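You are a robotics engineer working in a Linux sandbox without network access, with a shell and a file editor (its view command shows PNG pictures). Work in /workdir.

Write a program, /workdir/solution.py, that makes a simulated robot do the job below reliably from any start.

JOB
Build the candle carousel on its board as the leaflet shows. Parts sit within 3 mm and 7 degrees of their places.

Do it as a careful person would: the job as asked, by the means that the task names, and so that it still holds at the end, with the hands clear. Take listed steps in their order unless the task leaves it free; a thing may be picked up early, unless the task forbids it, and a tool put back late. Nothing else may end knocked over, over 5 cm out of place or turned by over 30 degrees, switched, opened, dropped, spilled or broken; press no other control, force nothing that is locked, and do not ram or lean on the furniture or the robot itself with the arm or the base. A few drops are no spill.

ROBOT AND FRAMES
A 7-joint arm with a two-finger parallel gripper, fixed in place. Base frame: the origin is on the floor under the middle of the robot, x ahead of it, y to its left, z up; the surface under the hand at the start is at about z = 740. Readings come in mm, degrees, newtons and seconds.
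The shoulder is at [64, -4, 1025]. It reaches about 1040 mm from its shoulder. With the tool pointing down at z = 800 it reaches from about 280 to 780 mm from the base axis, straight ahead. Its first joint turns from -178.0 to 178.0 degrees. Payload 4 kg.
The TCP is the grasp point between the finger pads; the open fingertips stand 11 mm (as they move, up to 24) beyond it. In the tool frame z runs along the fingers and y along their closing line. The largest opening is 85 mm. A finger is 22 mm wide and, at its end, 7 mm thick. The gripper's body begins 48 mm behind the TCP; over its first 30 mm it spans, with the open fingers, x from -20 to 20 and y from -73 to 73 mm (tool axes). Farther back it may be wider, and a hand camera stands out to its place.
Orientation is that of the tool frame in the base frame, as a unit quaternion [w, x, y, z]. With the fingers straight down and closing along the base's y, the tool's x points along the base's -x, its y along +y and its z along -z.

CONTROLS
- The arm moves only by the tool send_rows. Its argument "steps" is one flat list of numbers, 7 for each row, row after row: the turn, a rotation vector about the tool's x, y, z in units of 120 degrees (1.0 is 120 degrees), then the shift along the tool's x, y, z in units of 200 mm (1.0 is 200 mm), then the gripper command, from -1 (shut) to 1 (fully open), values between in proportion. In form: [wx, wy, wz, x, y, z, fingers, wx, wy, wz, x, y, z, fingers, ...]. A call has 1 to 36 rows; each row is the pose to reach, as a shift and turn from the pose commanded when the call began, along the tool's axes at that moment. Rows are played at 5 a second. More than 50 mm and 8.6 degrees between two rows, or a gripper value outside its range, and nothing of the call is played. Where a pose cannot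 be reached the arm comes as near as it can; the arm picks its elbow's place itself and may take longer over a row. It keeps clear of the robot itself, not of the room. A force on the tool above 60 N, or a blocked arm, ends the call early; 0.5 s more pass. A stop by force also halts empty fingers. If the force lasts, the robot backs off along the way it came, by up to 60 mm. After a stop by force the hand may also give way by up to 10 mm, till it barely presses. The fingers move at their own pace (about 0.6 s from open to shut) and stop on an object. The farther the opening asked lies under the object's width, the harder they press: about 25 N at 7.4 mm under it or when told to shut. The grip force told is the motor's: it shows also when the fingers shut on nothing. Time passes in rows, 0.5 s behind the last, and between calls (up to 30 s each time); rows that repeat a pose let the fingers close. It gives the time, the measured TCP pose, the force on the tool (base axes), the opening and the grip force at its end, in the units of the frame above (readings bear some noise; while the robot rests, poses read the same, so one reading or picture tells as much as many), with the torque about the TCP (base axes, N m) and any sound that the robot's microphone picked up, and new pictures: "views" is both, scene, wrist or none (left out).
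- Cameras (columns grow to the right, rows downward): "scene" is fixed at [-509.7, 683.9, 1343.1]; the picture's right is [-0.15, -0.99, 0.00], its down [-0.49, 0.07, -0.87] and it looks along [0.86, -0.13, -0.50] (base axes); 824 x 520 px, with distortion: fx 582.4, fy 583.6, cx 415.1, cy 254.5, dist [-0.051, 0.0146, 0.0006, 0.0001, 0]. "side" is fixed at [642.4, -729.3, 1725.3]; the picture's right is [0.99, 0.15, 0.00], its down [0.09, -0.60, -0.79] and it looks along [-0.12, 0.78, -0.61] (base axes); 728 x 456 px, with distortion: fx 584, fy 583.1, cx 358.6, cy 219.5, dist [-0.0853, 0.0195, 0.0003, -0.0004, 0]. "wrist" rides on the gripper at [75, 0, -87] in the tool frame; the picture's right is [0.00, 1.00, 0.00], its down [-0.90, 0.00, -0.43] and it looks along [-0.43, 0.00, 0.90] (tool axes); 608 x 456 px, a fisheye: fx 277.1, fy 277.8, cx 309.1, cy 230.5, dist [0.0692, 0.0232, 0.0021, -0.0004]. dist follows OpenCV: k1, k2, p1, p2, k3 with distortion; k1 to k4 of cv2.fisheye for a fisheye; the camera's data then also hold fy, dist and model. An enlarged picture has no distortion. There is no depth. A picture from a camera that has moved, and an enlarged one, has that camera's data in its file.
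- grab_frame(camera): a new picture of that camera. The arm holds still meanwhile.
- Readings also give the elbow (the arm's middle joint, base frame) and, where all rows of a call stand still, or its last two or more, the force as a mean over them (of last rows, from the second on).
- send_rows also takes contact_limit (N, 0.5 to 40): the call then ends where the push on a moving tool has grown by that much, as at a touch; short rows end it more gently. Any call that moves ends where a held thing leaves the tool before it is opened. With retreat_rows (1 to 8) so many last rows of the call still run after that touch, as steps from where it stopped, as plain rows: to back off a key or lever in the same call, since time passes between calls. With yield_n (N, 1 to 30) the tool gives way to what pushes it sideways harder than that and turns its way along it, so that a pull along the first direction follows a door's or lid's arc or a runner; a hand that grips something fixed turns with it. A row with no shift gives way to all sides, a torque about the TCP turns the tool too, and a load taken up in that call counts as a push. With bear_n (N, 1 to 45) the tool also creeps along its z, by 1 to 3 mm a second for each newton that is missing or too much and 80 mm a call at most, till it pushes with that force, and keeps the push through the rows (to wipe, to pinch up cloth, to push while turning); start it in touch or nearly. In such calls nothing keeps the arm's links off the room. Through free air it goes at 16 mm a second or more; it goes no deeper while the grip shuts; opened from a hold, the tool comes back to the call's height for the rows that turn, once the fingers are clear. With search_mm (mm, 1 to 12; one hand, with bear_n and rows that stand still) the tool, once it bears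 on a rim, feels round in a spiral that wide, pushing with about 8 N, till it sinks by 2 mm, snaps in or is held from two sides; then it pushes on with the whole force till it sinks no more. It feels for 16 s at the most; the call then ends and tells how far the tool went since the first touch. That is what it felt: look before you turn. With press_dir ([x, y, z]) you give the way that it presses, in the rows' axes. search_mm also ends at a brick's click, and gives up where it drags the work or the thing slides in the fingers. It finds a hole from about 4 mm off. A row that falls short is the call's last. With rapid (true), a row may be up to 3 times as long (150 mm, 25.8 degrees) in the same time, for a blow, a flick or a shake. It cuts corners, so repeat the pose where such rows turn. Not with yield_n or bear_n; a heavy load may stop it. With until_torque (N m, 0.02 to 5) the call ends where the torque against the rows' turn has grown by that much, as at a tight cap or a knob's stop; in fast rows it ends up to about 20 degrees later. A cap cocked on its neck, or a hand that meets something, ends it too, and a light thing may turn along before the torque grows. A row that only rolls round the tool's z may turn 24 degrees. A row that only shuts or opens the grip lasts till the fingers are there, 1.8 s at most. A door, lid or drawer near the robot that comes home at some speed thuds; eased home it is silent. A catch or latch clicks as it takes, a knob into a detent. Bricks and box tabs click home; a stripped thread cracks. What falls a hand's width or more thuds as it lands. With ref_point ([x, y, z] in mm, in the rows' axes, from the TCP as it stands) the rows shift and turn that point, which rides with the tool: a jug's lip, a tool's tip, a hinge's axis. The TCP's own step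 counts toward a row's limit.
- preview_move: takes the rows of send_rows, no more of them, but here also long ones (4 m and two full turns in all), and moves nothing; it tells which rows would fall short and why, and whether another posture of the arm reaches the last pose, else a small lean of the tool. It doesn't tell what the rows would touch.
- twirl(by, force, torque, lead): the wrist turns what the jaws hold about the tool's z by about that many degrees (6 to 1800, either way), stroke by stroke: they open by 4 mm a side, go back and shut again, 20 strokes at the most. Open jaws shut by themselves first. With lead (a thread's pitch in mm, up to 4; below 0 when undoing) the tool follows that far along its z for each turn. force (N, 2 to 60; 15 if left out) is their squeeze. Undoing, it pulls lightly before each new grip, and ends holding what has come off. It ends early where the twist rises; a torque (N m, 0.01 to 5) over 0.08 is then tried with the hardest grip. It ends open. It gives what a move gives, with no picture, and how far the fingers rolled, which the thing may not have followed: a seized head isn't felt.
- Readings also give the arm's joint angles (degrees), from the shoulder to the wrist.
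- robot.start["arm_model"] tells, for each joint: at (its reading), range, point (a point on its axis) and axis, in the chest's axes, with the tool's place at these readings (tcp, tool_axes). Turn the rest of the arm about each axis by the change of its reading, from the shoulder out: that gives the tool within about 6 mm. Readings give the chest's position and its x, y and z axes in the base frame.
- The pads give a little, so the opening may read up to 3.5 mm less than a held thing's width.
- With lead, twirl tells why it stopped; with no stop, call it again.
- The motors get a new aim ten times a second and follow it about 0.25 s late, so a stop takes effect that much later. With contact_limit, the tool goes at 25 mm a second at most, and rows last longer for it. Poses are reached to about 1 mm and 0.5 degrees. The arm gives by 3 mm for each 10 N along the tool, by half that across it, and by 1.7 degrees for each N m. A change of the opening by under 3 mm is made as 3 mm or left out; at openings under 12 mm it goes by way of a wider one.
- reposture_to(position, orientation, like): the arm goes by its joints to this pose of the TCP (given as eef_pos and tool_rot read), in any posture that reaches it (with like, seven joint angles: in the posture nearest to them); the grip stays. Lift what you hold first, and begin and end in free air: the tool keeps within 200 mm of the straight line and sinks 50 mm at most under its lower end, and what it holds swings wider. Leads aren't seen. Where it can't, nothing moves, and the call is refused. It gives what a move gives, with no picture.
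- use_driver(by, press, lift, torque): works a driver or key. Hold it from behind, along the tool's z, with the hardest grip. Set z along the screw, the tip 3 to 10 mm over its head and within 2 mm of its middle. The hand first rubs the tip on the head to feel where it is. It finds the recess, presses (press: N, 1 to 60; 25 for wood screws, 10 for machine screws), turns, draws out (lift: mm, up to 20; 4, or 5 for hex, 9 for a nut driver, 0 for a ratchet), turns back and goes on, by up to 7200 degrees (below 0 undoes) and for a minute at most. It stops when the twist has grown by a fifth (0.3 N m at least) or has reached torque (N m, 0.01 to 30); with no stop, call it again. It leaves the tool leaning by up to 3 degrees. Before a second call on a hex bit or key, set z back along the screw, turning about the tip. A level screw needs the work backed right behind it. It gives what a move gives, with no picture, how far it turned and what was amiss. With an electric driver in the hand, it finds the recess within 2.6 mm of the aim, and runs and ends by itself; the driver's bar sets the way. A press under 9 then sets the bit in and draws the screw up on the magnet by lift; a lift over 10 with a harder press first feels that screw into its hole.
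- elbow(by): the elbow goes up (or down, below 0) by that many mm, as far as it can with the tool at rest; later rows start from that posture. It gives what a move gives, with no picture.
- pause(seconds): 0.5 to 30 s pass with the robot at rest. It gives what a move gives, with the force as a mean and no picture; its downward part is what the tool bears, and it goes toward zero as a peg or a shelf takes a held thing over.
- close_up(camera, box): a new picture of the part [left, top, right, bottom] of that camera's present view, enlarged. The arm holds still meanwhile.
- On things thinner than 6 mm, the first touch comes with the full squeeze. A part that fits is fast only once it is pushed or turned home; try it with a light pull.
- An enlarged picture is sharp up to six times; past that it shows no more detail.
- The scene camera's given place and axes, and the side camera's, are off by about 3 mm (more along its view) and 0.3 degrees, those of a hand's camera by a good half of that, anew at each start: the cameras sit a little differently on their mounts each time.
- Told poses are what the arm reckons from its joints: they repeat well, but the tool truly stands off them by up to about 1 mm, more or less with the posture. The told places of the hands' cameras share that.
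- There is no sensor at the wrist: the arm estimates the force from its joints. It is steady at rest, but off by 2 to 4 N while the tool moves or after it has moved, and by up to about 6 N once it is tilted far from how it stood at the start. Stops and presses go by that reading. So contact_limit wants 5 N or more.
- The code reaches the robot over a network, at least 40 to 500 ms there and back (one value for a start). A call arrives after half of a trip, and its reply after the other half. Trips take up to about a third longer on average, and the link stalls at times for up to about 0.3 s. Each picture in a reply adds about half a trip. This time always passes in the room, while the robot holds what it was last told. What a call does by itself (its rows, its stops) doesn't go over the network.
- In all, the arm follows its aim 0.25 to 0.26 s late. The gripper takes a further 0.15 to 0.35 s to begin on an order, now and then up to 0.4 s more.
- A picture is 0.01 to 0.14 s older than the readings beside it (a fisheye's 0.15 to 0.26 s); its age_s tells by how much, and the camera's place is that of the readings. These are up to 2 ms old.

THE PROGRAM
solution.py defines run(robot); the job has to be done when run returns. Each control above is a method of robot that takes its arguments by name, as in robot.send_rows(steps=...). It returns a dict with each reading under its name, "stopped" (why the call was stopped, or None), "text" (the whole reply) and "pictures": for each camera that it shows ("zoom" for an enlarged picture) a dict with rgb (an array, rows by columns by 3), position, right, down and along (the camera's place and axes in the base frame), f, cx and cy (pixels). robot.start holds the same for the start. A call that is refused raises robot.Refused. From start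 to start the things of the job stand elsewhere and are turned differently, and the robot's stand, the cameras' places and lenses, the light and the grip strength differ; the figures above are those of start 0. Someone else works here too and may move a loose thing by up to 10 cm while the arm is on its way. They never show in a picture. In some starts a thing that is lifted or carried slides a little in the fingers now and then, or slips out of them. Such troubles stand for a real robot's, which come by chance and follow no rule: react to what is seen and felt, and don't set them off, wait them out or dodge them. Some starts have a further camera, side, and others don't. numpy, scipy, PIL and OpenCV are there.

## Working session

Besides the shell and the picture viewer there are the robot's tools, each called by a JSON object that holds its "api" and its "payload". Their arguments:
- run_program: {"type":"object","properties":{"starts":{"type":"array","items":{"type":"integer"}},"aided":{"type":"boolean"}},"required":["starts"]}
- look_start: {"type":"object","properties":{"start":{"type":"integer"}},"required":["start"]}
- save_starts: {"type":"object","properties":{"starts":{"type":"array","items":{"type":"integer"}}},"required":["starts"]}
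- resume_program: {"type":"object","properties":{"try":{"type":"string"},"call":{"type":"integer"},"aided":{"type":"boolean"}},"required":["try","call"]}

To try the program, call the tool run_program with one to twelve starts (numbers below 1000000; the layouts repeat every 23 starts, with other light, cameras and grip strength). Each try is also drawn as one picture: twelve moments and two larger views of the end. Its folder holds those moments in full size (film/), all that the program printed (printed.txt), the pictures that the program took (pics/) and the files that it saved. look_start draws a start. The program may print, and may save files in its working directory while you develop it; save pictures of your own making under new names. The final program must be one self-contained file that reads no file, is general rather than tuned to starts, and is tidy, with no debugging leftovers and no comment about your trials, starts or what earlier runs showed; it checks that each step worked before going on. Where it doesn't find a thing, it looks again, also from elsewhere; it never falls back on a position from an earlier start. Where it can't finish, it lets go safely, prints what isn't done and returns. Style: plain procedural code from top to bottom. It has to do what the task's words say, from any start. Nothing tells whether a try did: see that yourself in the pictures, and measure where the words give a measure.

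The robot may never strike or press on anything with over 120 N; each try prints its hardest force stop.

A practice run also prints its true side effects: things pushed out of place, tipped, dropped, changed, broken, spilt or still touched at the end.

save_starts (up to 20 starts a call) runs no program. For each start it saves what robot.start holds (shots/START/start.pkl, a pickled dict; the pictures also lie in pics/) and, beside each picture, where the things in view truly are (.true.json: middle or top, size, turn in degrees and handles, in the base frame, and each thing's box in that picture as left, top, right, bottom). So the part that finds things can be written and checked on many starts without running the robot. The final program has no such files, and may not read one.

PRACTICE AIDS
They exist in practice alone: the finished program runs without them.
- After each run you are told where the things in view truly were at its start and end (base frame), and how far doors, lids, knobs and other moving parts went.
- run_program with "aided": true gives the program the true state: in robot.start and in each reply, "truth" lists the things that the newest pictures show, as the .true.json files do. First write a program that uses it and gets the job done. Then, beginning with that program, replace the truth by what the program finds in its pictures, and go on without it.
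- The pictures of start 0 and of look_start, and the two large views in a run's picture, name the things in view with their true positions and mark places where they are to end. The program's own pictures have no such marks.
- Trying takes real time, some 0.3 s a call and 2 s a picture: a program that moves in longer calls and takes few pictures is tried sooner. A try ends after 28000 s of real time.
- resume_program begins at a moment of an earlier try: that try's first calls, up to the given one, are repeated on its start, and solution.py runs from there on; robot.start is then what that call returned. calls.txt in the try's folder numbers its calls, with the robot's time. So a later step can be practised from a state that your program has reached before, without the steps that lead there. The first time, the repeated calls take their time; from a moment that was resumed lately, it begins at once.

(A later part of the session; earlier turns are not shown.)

View /workdir/v/a.png

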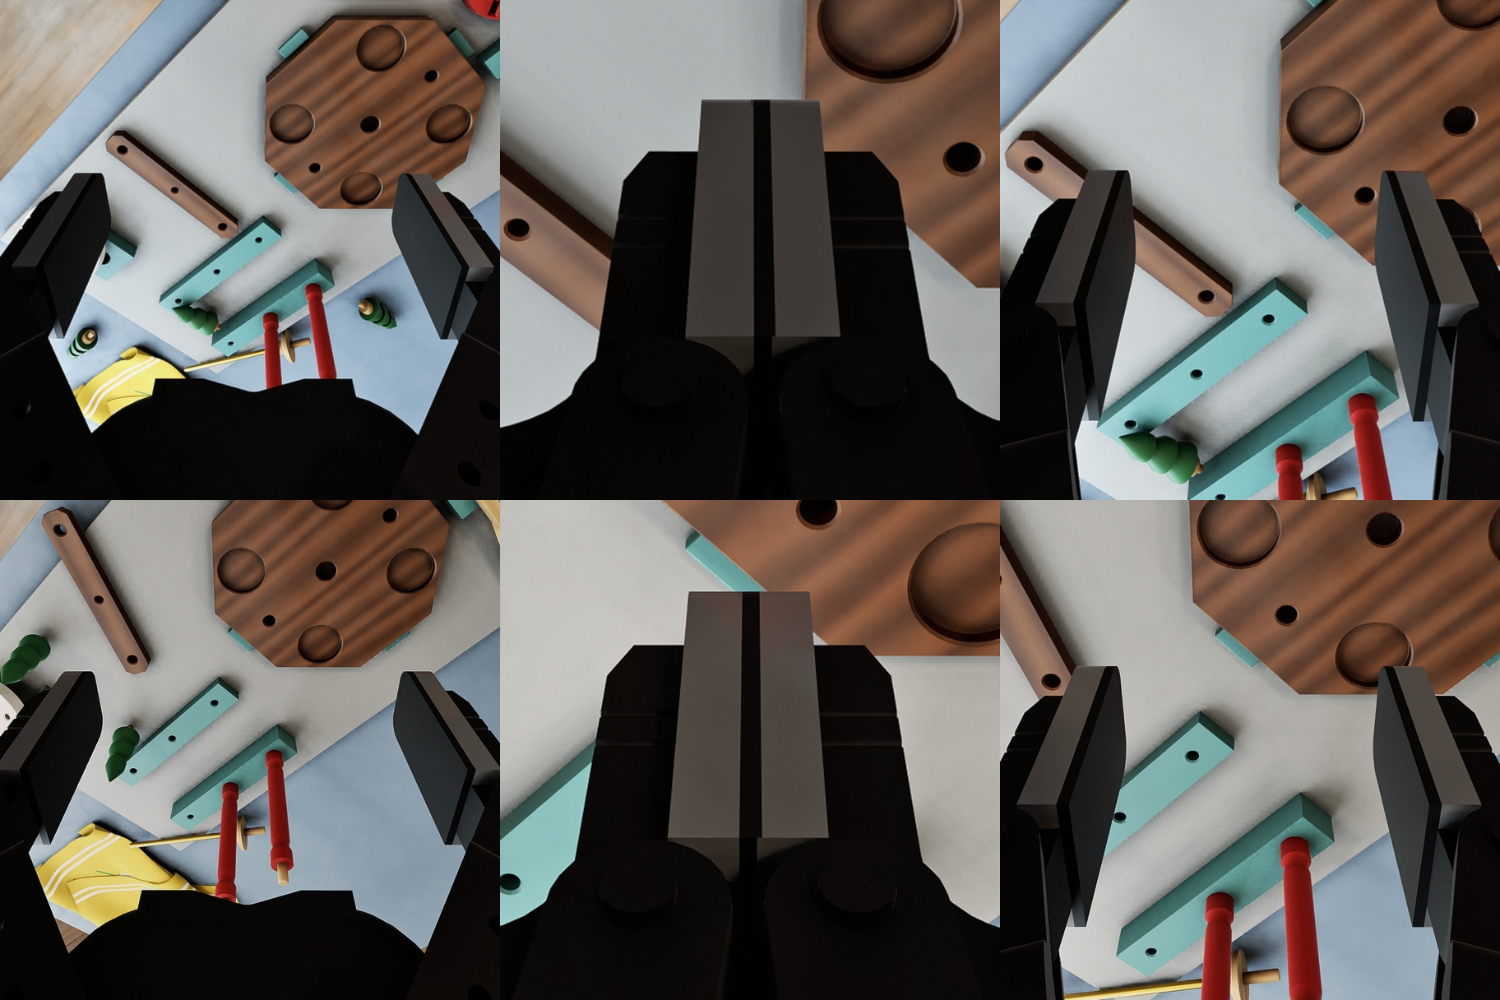

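View /workdir/v/b.png

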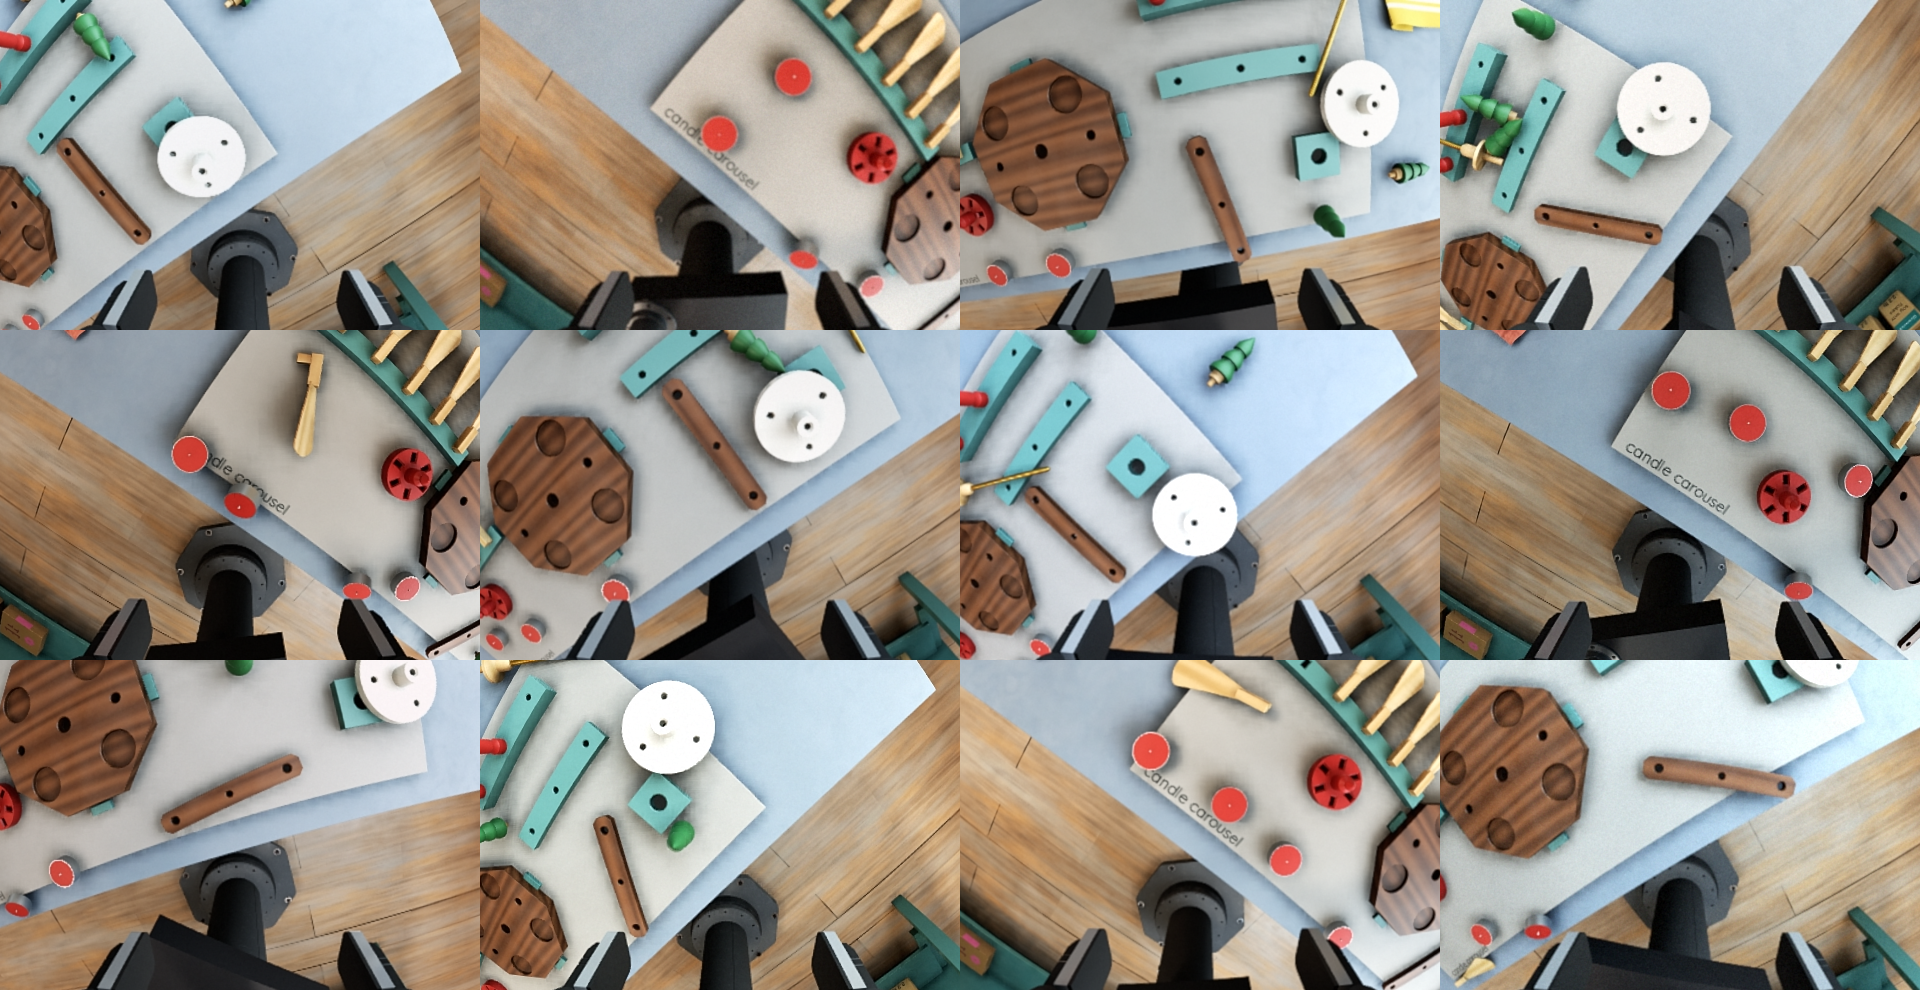

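```bash
cd /workdir && ls && ls src dev runs && cat src/a_math.py src/b_shape.py
```

```text
__pycache__
dev
lib0.py
ls_truth.py
mont.py
pics
runs
shots
solution.py
src
start0
v
dev:
C.npy
Tr.npy
cap1.py
ds.py
f1.py
f2.py
f3.py
f4.py
shapefit.py

runs:
002_start0
003_start0
004_start0
004_start14
005_start0
005_start1
006_start0
006_start1
006_start10
006_start11
006_start12
006_start2
006_start3
006_start4
006_start5
006_start6
006_start7
006_start8

src:
a_math.py
b_shape.py
e_arm.py
"""Builds the candle carousel: finds each part by fitting its shape to the hand camera's pictures,
plans a clear grip, measures the part in the fingers, sets it in by feel and checks the result."""
import cv2
import numpy as np
from scipy import ndimage
from scipy.spatial import ConvexHull, cKDTree
from scipy.spatial.transform import Rotation

cv2.setNumThreads(1)
UP = np.array([0.0, 0.0, 1.0])


# ---------------------------------------------------------------- poses (4 x 4, mm and degrees)

def unit(v):
    v = np.asarray(v, float)
    return v / (np.linalg.norm(v, axis=-1, keepdims=True) + 1e-12)


def pose(R=np.eye(3), p=(0, 0, 0)):
    T = np.eye(4)
    T[:3, :3], T[:3, 3] = R, p
    return T


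def shift(x, y, z):
    return pose(p=(x, y, z))


def spin(vector):
    """Rotation matrix of a rotation vector in radians."""
    return cv2.Rodrigues(np.asarray(vector, float).reshape(3, 1))[0]


def turn(axis, degrees):
    return pose(spin(np.eye(3)["xyz".index(axis)] * np.radians(degrees)))


def rotvec(R):
    return Rotation.from_matrix(R).as_rotvec()


def inverse(T):
    return pose(T[:3, :3].T, -T[:3, :3].T @ T[:3, 3])


def apply(T, points):
    return np.asarray(points, float) @ T[:3, :3].T + T[:3, 3]


def moved(T, by):
    return pose(T[:3, :3], T[:3, 3] + by)


def angle(a, b):
    return np.degrees(np.arccos(np.clip(unit(a) @ unit(b), -1, 1)))


def apart(A, B):
    """Distance and angle between two poses."""
    cosine = (np.trace(A[:3, :3].T @ B[:3, :3]) - 1) / 2
    return np.linalg.norm(A[:3, 3] - B[:3, 3]), np.degrees(np.arccos(np.clip(cosine, -1, 1)))


def between(A, B, share):
    R = A[:3, :3] @ spin(rotvec(A[:3, :3].T @ B[:3, :3]) * share)
    return pose(R, A[:3, 3] + (B[:3, 3] - A[:3, 3]) * share)


def swing(a, b):
    """The shortest rotation that takes direction a to direction b."""
    axis = np.cross(unit(a), unit(b))
    if np.linalg.norm(axis) < 1e-6:
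        axis = np.cross(a, [0.6, 0.8, 0.013])
    return spin(unit(axis) * np.radians(angle(a, b)))


def heading(v):
    return np.degrees(np.arctan2(v[1], v[0]))


def wrap(degrees, period=360):
    return (degrees + period / 2) % period - period / 2


# ---------------------------------------------------------------- shapes made of convex solids

def circle(radius, z, x=0.0, y=0.0, count=None):
    count = count or (24 if radius < 8 else 48)
    a = np.arange(count) * 2 * np.pi / count
    radius = radius * 2 / (1 + np.cos(np.pi / count))
    return np.c_[x + radius * np.cos(a), y + radius * np.sin(a), np.full(count, float(z))]


def lathe(*profile):
    """Corner points of a turned convex piece, from its (radius, height) pairs."""
    count = 24 if max(r for r, _ in profile) < 8 else 48
    return np.vstack([circle(r, z, count=count) for r, z in profile])


def block(x0, x1, y0, y1, z0, z1):
    return np.array([(x, y, z) for x in (x0, x1) for y in (y0, y1) for z in (z0, z1)], float)


def prism(outline, z0, z1):
    return np.array([(x, y, z) for x, y in outline for z in (z0, z1)], float)


def line_points(a, b, spacing):
    count = max(1, int(round(np.linalg.norm(b - a) / spacing)))
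    return a + (b - a) * ((np.arange(count) + 0.5) / count)[:, None]


def face_points(corners, spacing):
    """Points spread over a triangle, in rows along its longest side."""
    k = np.argmax([np.linalg.norm(corners[i - 1] - corners[i - 2]) for i in range(3)])
    tip, a, b = corners[k], corners[k - 1], corners[k - 2]
    height = np.linalg.norm(np.cross(tip - a, unit(b - a)))
    rows = max(1, int(np.ceil(height / spacing)))
    return np.vstack([line_points(a + (tip - a) * s, b + (tip - b) * s, spacing)
                      for s in (np.arange(rows) + 0.3) / rows])


def thinned(points, cell):
    """Indices of one point for each occupied cell of a grid."""
    return np.unique(np.floor(points / cell + 0.37).astype(int), axis=0, return_index=True)[1]


def make_shape(pieces, marks=(), spacing=1.5):
    """pieces: (paint, corner points) of convex solids. marks: (paint, outline, normal) of flat
    figures on them, such as holes. Gives the solids, their edges and points on the skin."""
    solids, edges, skin = [], [], []
    for index, (paint, points) in enumerate(pieces):
        hull = ConvexHull(points)
        normals = hull.equations[:, :3]
        planes = np.unique(hull.equations.round(4), axis=0)
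        solids.append(dict(paint=paint, corners=points[hull.vertices], planes=planes))
        for i, corners in enumerate(hull.simplices):
            for p in face_points(points[corners], 2.0 * spacing / 1.5):
                skin.append([*p, *normals[i], paint, index])
            for k, j in enumerate(hull.neighbors[i]):
                if j > i and normals[i] @ normals[j] < 0.99995:
                    a, b = points[np.delete(corners, k)]
                    along = line_points(a, b, spacing)
                    length = np.linalg.norm(b - a) / len(along)
                    edges += [[*p, *unit(b - a), *normals[i], *normals[j], paint, index, length] for p in along]
    for paint, outline, normal in marks:
        for a, b in zip(outline, np.roll(outline, -1, axis=0)):
            out = unit(np.cross(b - a, normal))
            out *= np.sign(out @ (a - outline.mean(0)))
            along = line_points(a, b, spacing * 0.6)
            length = 1.5 * np.linalg.norm(b - a) / len(along)
            edges += [[*p, *unit(b - a), *normal, *out, paint, -1, length] for p in along]
    skin, edges = np.array(skin), np.array(edges)
    bare = np.ones(len(skin), bool)
    for index, s in enumerate(solids):
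        bare &= (skin[:, 7] == index) | (depth_outside(s, skin[:, :3] + 0.2 * skin[:, 3:6]) > 0)
    skin = skin[bare]
    skin = skin[thinned(skin[:, :3], 2.0 * spacing / 1.5)]
    corners = np.vstack([s["corners"] for s in solids])
    middle = (corners.min(0) + corners.max(0)) / 2
    return dict(solids=solids, edges=edges, skin=skin, corners=corners, middle=middle,
                radius=np.linalg.norm(corners - middle, axis=1).max(),
                cloud=np.vstack([skin[:, :3], corners[thinned(corners, 1.5)]]))


def depth_outside(solid, points):
    return (points @ solid["planes"][:, :3].T + solid["planes"][:, 3]).max(1)


def ray_entry(solid, eye, rays):
    """Share of each ray from the eye at which it enters the solid; infinite where it misses."""
    planes = solid["planes"]
    rate = rays @ planes[:, :3].T
    with np.errstate(divide="ignore", invalid="ignore"):
        share = -(planes[:, :3] @ eye + planes[:, 3]) / rate
    enter = np.where(rate < 0, share, -np.inf).max(1)
    leave = np.where(rate > 0, share, np.inf).min(1)
    return np.where((enter < leave) & (leave > 0), enter, np.inf)


def outline_points(shape, eye, most):
    """Edge points seen from the eye (shape's frame): rows of place, outward direction, paint and
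    a flag that tells whether more of the same paint lies behind them."""
    e = shape["edges"]
    sight = eye - e[:, :3]
    first = np.einsum("ij,ij->i", sight, e[:, 6:9])
    second = np.einsum("ij,ij->i", sight, e[:, 9:12])
    mark = e[:, 13] < 0
    e = e[np.where(mark, first > 0.45 * np.linalg.norm(eye - shape["middle"]), first * second < 0)]
    if not len(e):
        return np.zeros((0, 8))
    run = np.cumsum(e[:, 14])
    e = e[np.unique(np.searchsorted(run, np.linspace(0, run[-1], 2 * most, endpoint=False)))]
    mark = e[:, 13] < 0
    sight = eye - e[:, :3]
    out = unit(np.cross(e[:, 3:6], sight))
    side = np.where(mark[:, None], e[:, 9:12], e[:, 6:9] + e[:, 9:12])
    out *= np.sign(np.einsum("ij,ij->i", out, side))[:, None]
    rays = 0.25 * out * ~mark[:, None] - sight
    slack = np.where(mark, 5.0, 0.3) / np.linalg.norm(sight, axis=1)
    hidden, inner = np.zeros(len(e), bool), np.zeros(len(e), bool)
    for index, s in enumerate(shape["solids"]):
        share = np.where(e[:, 13] == index, np.inf, ray_entry(s, eye, rays))
        hidden |= share < 1 - slack
        inner |= np.isfinite(share) & (e[:, 12] == s["paint"]) & ~mark
    rows = np.c_[e[:, :3], out, e[:, 12], inner][~hidden]
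    return rows[np.linspace(0, len(rows) - 1, most).astype(int)] if len(rows) > most else rows
```

```bash
cd /workdir && cat src/e_arm.py dev/cap1.py dev/ds.py dev/shapefit.py
```

```text
# ---------------------------------------------------------------- the arm

def learn_arm():
    """Link lengths, from the arm's model with all joints turned back to zero."""
    start = S["robot"].start
    model = start["arm_model"]
    points = np.array(model["point"] + [model["tcp"]], float) + start["chest position"]
    for k in range(6, -1, -1):
        R = spin(unit(model["axis"][k]) * -np.radians(model["at"][k]))
        points[k + 1:] = (points[k + 1:] - points[k]) @ R.T + points[k]
    heights = points[:, 2]
    S["arm"] = dict(shoulder=np.array([*points[0, :2], heights[1]]), side=points[5, 1] - points[0, 1],
                    upper=heights[3] - heights[1], fore=heights[5] - heights[3], hand=heights[7] - heights[5])


def joints_for(T):
    """Joint angles of the elbow-up posture with the tool at T; None where the arm is too short."""
    arm = S["arm"]
    upper, fore = arm["upper"], arm["fore"]
    x, y, z = T[:3, 3] - arm["hand"] * T[:3, 2] - arm["shoulder"]
    out = np.sqrt(max(x * x + y * y - arm["side"] ** 2, 1.0))
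    cosine = (out * out + z * z - upper ** 2 - fore ** 2) / (2 * upper * fore)
    if abs(cosine) >= 1:
        return None
    q4 = np.arccos(cosine)
    q1 = np.arctan2(y, x) - np.arctan2(arm["side"], out)
    q2 = np.arctan2(out, z) - np.arctan2(fore * np.sin(q4), upper + fore * cosine)
    M = (spin([0, 0, q1]) @ spin([0, q2 + q4, 0])).T @ T[:3, :3]
    q5, q6 = -np.arctan2(M[1, 2], M[0, 2]), np.arccos(np.clip(M[2, 2], -1, 1))
    return np.degrees([q1, q2, 0, q4, q5, q6, -np.arctan2(-M[2, 1], M[2, 0])])


def tool_for(q):
    arm = S["arm"]
    return (shift(*arm["shoulder"]) @ turn("z", q[0]) @ shift(0, arm["side"], 0) @ turn("y", q[1])
            @ shift(0, 0, arm["upper"]) @ turn("y", q[3]) @ shift(0, 0, arm["fore"]) @ turn("z", -q[4])
            @ turn("y", q[5]) @ turn("z", 180 - q[6]) @ shift(0, 0, arm["hand"]))


def ease(T):
    """How many degrees the nearest joint has left to its working limit at this tool pose."""
    q = joints_for(T)
    if q is None:
        return -90.0
    return min(q[3] - 14, 141 - q[3], 105 - abs(q[4]), q[5] - 14, 113 - q[5], 166 - abs(q[6]))


def take_reading(reply):
    w, x, y, z = reply["tool_rot"]
    S["reading"] = reply
    S["tool"] = pose(Rotation.from_quat([x, y, z, w]).as_matrix(), reply["eef_pos"])
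    log("reading", reply["time"], S["tool"][:3, 3], reply["wrist_force"], reply["opening"], reply["grasp_force"], reply["joint angles"], reply["stopped"], [l for l in reply["text"].split("\n") if l.split(":")[0] not in QUIET])  # DBG
    return reply


def rows_for(start, poses):
    rows = []
    for T in poses:
        step = inverse(start) @ T
        rows += [*np.degrees(rotvec(step[:3, :3])) / 120, *step[:3, 3] / 200, S["width"] / 42.5 - 1]
    return [float(v) for v in rows]


def play(poses, **options):
    """Sends tool poses as rows, in as many calls as needed. False when a call was cut short."""
    while poses:
        count = 1
        while count < min(36, len(poses)) and apart(S["aim"], poses[count])[1] < 160:
            count += 1
        now, poses = poses[:count], poses[count:]
        extra = {k: v for k, v in options.items() if k != "views" or not poses}
        reply = take_reading(S["robot"].send_rows(steps=rows_for(S["aim"], now), **extra))
        distance, degrees = apart(S["tool"], now[-1])
        log("   aim error", (S["tool"][:3, 3] - now[-1][:3, 3]).round(1), round(degrees, 2), len(now), extra)  # DBG
        if reply["stopped"] or distance > 12 or degrees > 4:
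            S["aim"] = S["tool"]
            return False
        S["aim"] = now[-1]
    return True


def paced(poses, speed, rate=8.0):
    """Rows along a path of poses, at most speed (mm) and rate (degrees) apart, eased at both ends."""
    gaps = [apart(a, b) for a, b in zip(poses, poses[1:])]
    clock = np.r_[0, np.cumsum([max(d / speed, a / rate) + 1e-9 for d, a in gaps])]
    count = int(np.ceil(clock[-1]))
    steps = np.ones(count) if count < 3 else np.r_[0.5, np.ones(count - 1), 0.5]
    rows = []
    for t in np.cumsum(steps) / steps.sum() * clock[-1]:
        k = min(np.searchsorted(clock, t), len(gaps))
        rows.append(between(poses[k - 1], poses[k], (t - clock[k - 1]) / (clock[k] - clock[k - 1])))
    return rows


def move(T, speed=40.0, rest=0, **options):
    """A straight move, then so many rows at rest."""
    return play(paced([S["aim"], T], speed) + [T] * rest, **options)


def set_fingers(width, rest=3):
    S["width"] = float(np.clip(width, 0, 85))
    play([S["aim"]] * rest)


def sweep(A, B):
    """Tool poses from A to B with all joints turning evenly."""
    a, b = joints_for(A), joints_for(B)
    if a is None or b is None:
        return None
    if apart(A, S["aim"])[1] < 20:
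        a[6] = S["reading"]["joint angles"][6] + wrap(a[6] - S["reading"]["joint angles"][6])
    count = int(max(np.abs(b - a).max() / 10, apart(A, B)[0] / 30)) + 2
    return [A] + [tool_for(a + (b - a) * k / count) for k in range(1, count)] + [B]
import pickle
for f in ('a_math','e_arm'): exec(open(f'/workdir/src/{f}.py').read())
S={}
QUIET=('time','eef_pos','tool_rot','wrist_force','mean force','moment','opening','grasp_force','joint angles','elbow','chest position','chest axes',"joints allow a turn about the tool's z of")
LOG=open('log.txt','w')
def log(*a): print(*a,file=LOG,flush=True)
def down(p,az,tilt=0):
    """tool x toward az, fingers leaning toward az by tilt"""
    return shift(*p)@turn('z',az)@turn('y',-tilt)@turn('x',180)
def go(T,rest=3,**kw):
    if ease(T)<0: log('unreach',T[:3,3],joints_for(T)); return False
    return play(paced(sweep(S['aim'],T),45)+[T]*rest,**kw)
def run(robot):
    S['robot']=robot; take_reading(robot.start); S['aim']=S['tool']; S['width']=85; learn_arm(); log(S['arm'],joints_for(S['tool']),tool_for(joints_for(S['tool']))-S['tool'])
    th=robot.start['truth']; P=[t['centre'] for t in th if 'post' in t['name']]; yaw=-45 if [t['yaw'] for t in th if 'post' in t['name']][0]>-60 else -90
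    B=shift(*np.mean(P,0)[:2],0)@turn('z',yaw)@shift(-202.5,-116,0)
    D=dict(B=B,truth={},pics=[])
    def keep(tag,r):
        for t in r.get('truth',[]): D['truth'][(t['name'],tuple(t['centre']))]=t
        for k,p in r['pictures'].items():
            q={a:b for a,b in p.items() if a!='rgb'}; q.update(tag=tag,cam=k,tool=S['tool'],opening=S['reading']['opening'],jpg=cv2.imencode('.png',p['rgb'])[1]); D['pics'].append(q)
    def zoom(tag,box): keep(tag,robot.close_up(camera='wrist',box=box))
    keep('start',robot.start)
    # fingers
    zoom('open',[170,215,450,400])
    set_fingers(0,5); zoom('shut',[259,235,359,335])
    set_fingers(45,4); zoom('half',[219,225,399,345])
    set_fingers(85,3)
    b=B[:3,3]; az=heading(b-[60,0,0])
    for i,(x,y) in enumerate([(0,-60),(-150,-110),(-320,-110),(-300,60),(-100,60),(150,130),(380,110),(380,-100),(170,-110)]):
        c=apply(B,[x,y,0]); a=heading(c-[60,0,0]); r=np.hypot(c[0]-60,c[1]); u=unit(c-[60,0,0])
        for tilt in (0,10,20,30,40):
            T=down(np.array([60,0,0])+u*max(r-75-tilt*3,330)+[0,0,975],a,tilt)
            if ease(T)>3: break
        if go(T,views='wrist'): keep('survey',S['reading'])
    for da,tilt in ((0,0),(-90,20),(90,20),(150,0)):
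        T=down(b+[0,0,930],az+da,tilt); T=moved(T,(b+[0,0,768]-T[:3,3]-T[:3,2]*(162/np.cos(np.radians(tilt)))))
        T=moved(T,-T[:3,0]*15)
        if go(T,rest=4):
            zoom('base',[189,110,429,350])
    pickle.dump(D,open('data.pkl','wb'))
import pickle,cv2,numpy as np
STARTS=[0,1,2,3,4,5,6,7,8,10,11,12]
def dataset(s):
    D=pickle.load(open(f'/workdir/runs/006_start{s}/data.pkl','rb'))
    for p in D['pics']: p['rgb']=cv2.imdecode(p['jpg'],1)
    return D
import sys,json,cv2,numpy as np
for f in('a_math','b_shape'): exec(open(f'/workdir/src/{f}.py').read())
from scipy.optimize import least_squares
RED,GREEN,WOOD,BRASS,BROWN,WHITE,METAL,HOLE,TEAL,GREY=range(10)
def load(path):
    j=json.load(open(path+'.json')); rgb=cv2.imread(path+'.png')[:,:,::-1].astype(np.float32)
    R=Rotation.from_matrix(np.array([j['right'],j['down'],j['along']]).T).as_matrix()
    L=np.log(cv2.GaussianBlur(rgb,(0,0),0.7)+25); 
    F=np.dstack([L.mean(2)*0.6,(L[...,0]-L[...,1]),(L[...,2]-L[...,1])])
    return dict(T=pose(R,j['position']),f=j['f'],c=np.array([j['cx'],j['cy']]),rgb=rgb,F=F,name=path)
def proj(v,X,C=np.eye(4)):
    Y=apply(inverse(v['T']@C),X); return v['f']*Y[:,:2]/Y[:,2:]+v['c']
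def match(v,u,n,L,paint):
    t=np.arange(-L-1,L+1.01,0.5)
    P=(u[:,None]+n[:,None]*t[None,:,None]).astype(np.float32)
    F=cv2.remap(v['F'],P[...,0],P[...,1],cv2.INTER_LINEAR,borderMode=cv2.BORDER_REPLICATE)
    D=F[:,4:]-F[:,:-4]; g=np.linalg.norm(D,axis=2); t=t[2:-2]
    g=np.where((paint==HOLE)[:,None],np.maximum(D[...,0],0),g)
    g=np.where((paint==WHITE)[:,None],np.maximum(-D[...,0],0),g)
    pk=(g>=np.roll(g,1,1))&(g>=np.roll(g,-1,1)); pk[:,[0,-1]]=False
    sc=np.sqrt(g)*pk*np.exp(-0.5*(t/(0.8*L))**2)
    k=sc.argmax(1).clip(1,len(t)-2); i=np.arange(len(u))
    a,b,c=g[i,k-1],g[i,k],g[i,k+1]
    off=t[k]+0.5*np.clip(0.5*(a-c)/(a-2*b+c-1e-9),-1,1)
    ok=(sc.max(1)>0)&(b>0.03)&(u>3).all(1)&(u<604).all(1)
    return off,ok
def P6(x): return pose(spin(np.array(x[3:6])/100),x[:3])
def fit(builder,par,free,insts,Ls=(14,10,7,5,4,3,3),C=np.eye(4),out=None,prior=0.3,inner=False,csig=1e-4):
    """insts: list of [T,[views],sigma6]; builder(par)->(pieces,marks)."""
    C0=C.copy(); par=dict(par); par0=dict(par); T0=[i[0].copy() for i in insts]
    def allpts(par):
        pc,mk=builder(par); return np.vstack([p for _,p in pc]+[m[1] for m in mk])
    for L in Ls:
        pc,mk=builder(par); sh=make_shape(pc,mk,1.0); V0=allpts(par)
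        own=np.concatenate([[k]*len(p) for k,(_,p) in enumerate(pc)]+[[-1]*len(m[1]) for m in mk])
        dV=[]
        for k in free:
            q=dict(par); q[k]+=0.01; dV.append((allpts(q)-V0)/0.01)
        # derivative of each edge sample: interpolate between the edge's two end vertices
        e=sh['edges']; A=[];B=[];W=[]; nI=len(insts)
        for ii,(T,views,sg) in enumerate(insts):
            for v in views:
                eye=apply(inverse(T),(v['T']@C)[:3,3]); o=outline_points(sh,eye,500)
                if not inner: o=o[o[:,7]==0]
                X=apply(T,o[:,:3]); N=o[:,3:6]@T[:3,:3].T
                u=proj(v,X,C); n=proj(v,X+0.01*N,C)-u; s=np.linalg.norm(n,axis=1)/0.01; n=unit(n)
                off,ok=match(v,u,n,L,o[:,6]); v['dbg']=(u,u+n*off[:,None],ok)
                idx=cKDTree(e[:,:3]).query(o[:,:3])[1]
                J=np.zeros((len(o),6*nI+len(free)+6)); Tc=v['T']@C; Nc=N@Tc[:3,:3]; J[:,-6:-3]=-Nc; J[:,-3:]=-np.cross(apply(inverse(Tc),X),Nc)/100
                J[:,6*ii:6*ii+3]=N; J[:,6*ii+3:6*ii+6]=np.cross(X-apply(T,sh['middle']),N)/100
                for r,i in enumerate(idx if free else []):
                    cand=np.where(own==e[i,13])[0]; d=V0[cand]-e[i,:3]; al=d@e[i,3:6]
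                    on=np.linalg.norm(d-al[:,None]*e[i,3:6],axis=1)<0.02
                    ia=np.where(on&(al<0))[0]; ib=np.where(on&(al>0))[0]
                    if not len(ia) or not len(ib): continue
                    ia=ia[al[ia].argmax()]; ib=ib[al[ib].argmin()]; w=al[ib]/(al[ib]-al[ia])
                    J[r,6*nI:-6]=[(w*D[cand[ia]]+(1-w)*D[cand[ib]])@o[r,3:6] for D in dV]
                A.append((J*s[:,None])[ok]); B.append(off[ok])
        A=np.vstack(A);B=np.concatenate(B); x=np.zeros(A.shape[1])
        lam=np.concatenate([1/np.array(i[2],float)**2 for i in insts]+[np.full(len(free),prior),1/(csig*np.array([1,1,1,.2,.2,.2]))**2])
        x0=np.concatenate([np.r_[apply(T0[k],sh['middle'])-apply(i[0],sh['middle']),100*rotvec(T0[k][:3,:3]@i[0][:3,:3].T)] for k,i in enumerate(insts)]+[[par0[k]-par[k] for k in free],-np.r_[C[:3,3]-C0[:3,3],100*rotvec(C0[:3,:3].T@C[:3,:3])]])
        for it in range(8):
            r=B-A@x; w=1/(1+(r/(L*(0.6 if it<2 else 0.25)))**2)**2/4
            x=np.linalg.solve(A.T@(A*w[:,None])+np.diag(lam),A.T@(w*B)+lam*x0)
        for k,i in enumerate(insts):
            m=apply(i[0],sh['middle']); i[0]=shift(*(m+x[6*k:6*k+3]))@pose(spin(x[6*k+3:6*k+6]/100))@shift(*-m)@i[0]
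        C=C@P6(x[-6:])
        for k,d in zip(free,x[6*nI:]): par[k]+=d
    print('median res px',np.median(np.abs(r)).round(2),{k:round(float(par[k]),2) for k in free})
    for i in insts: print('  mid',apply(i[0],sh['middle']).round(2),'org',i[0][:3,3].round(2),'z',i[0][:3,2].round(3),'x',i[0][:3,0].round(3))
    if csig>0.01: print('C',C[:3,3].round(2),np.degrees(rotvec(C[:3,:3])).round(3)); np.save('/workdir/dev/C.npy',C)
    ims=[]
    for i in insts:
        for v in i[1]:
            im=np.ascontiguousarray(v['rgb'][:,:,::-1].astype(np.uint8)); u,m,ok=v['dbg']
            for a,b,k in zip(u,m,ok): cv2.circle(im,(int(a[0]*16),int(a[1]*16)),14,(255,255,0) if k and np.linalg.norm(a-b)<1 else (255,0,255),-1,cv2.LINE_AA,4)
            ims.append(im)
    return par,ims
def save(ims,path,cols=3,size=480):
    ims=[cv2.resize(i,(size,size),interpolation=cv2.INTER_AREA) for i in ims]
    while len(ims)%cols: ims.append(ims[0]*0)
    cv2.imwrite(path,np.vstack([np.hstack(ims[i:i+cols]) for i in range(0,len(ims),cols)]))
def at_z(v,u,z):
    d=v['T'][:3,:3]@np.r_[(np.array(u,float)-v['c'])/v['f'],1]; c=v['T'][:3,3]; return c+d*(z-c[2])/d[2]
def axis_pose(a,b):
    return pose(swing(UP,b-a),a)
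P0='/workdir/runs/005_start0/pics/%03d_zoom'; P1='/workdir/runs/005_start1/pics/%03d_zoom'
def tri(vs,us):
    A=0;b=0
    for v,u in zip(vs,us):
        Tc=v['T']@C; d=unit(Tc[:3,:3]@np.r_[(np.array(u,float)-v['c'])/v['f'],1]); M=np.eye(3)-np.outer(d,d); A=A+M; b=b+M@Tc[:3,3]
    return np.linalg.solve(A,b)
```

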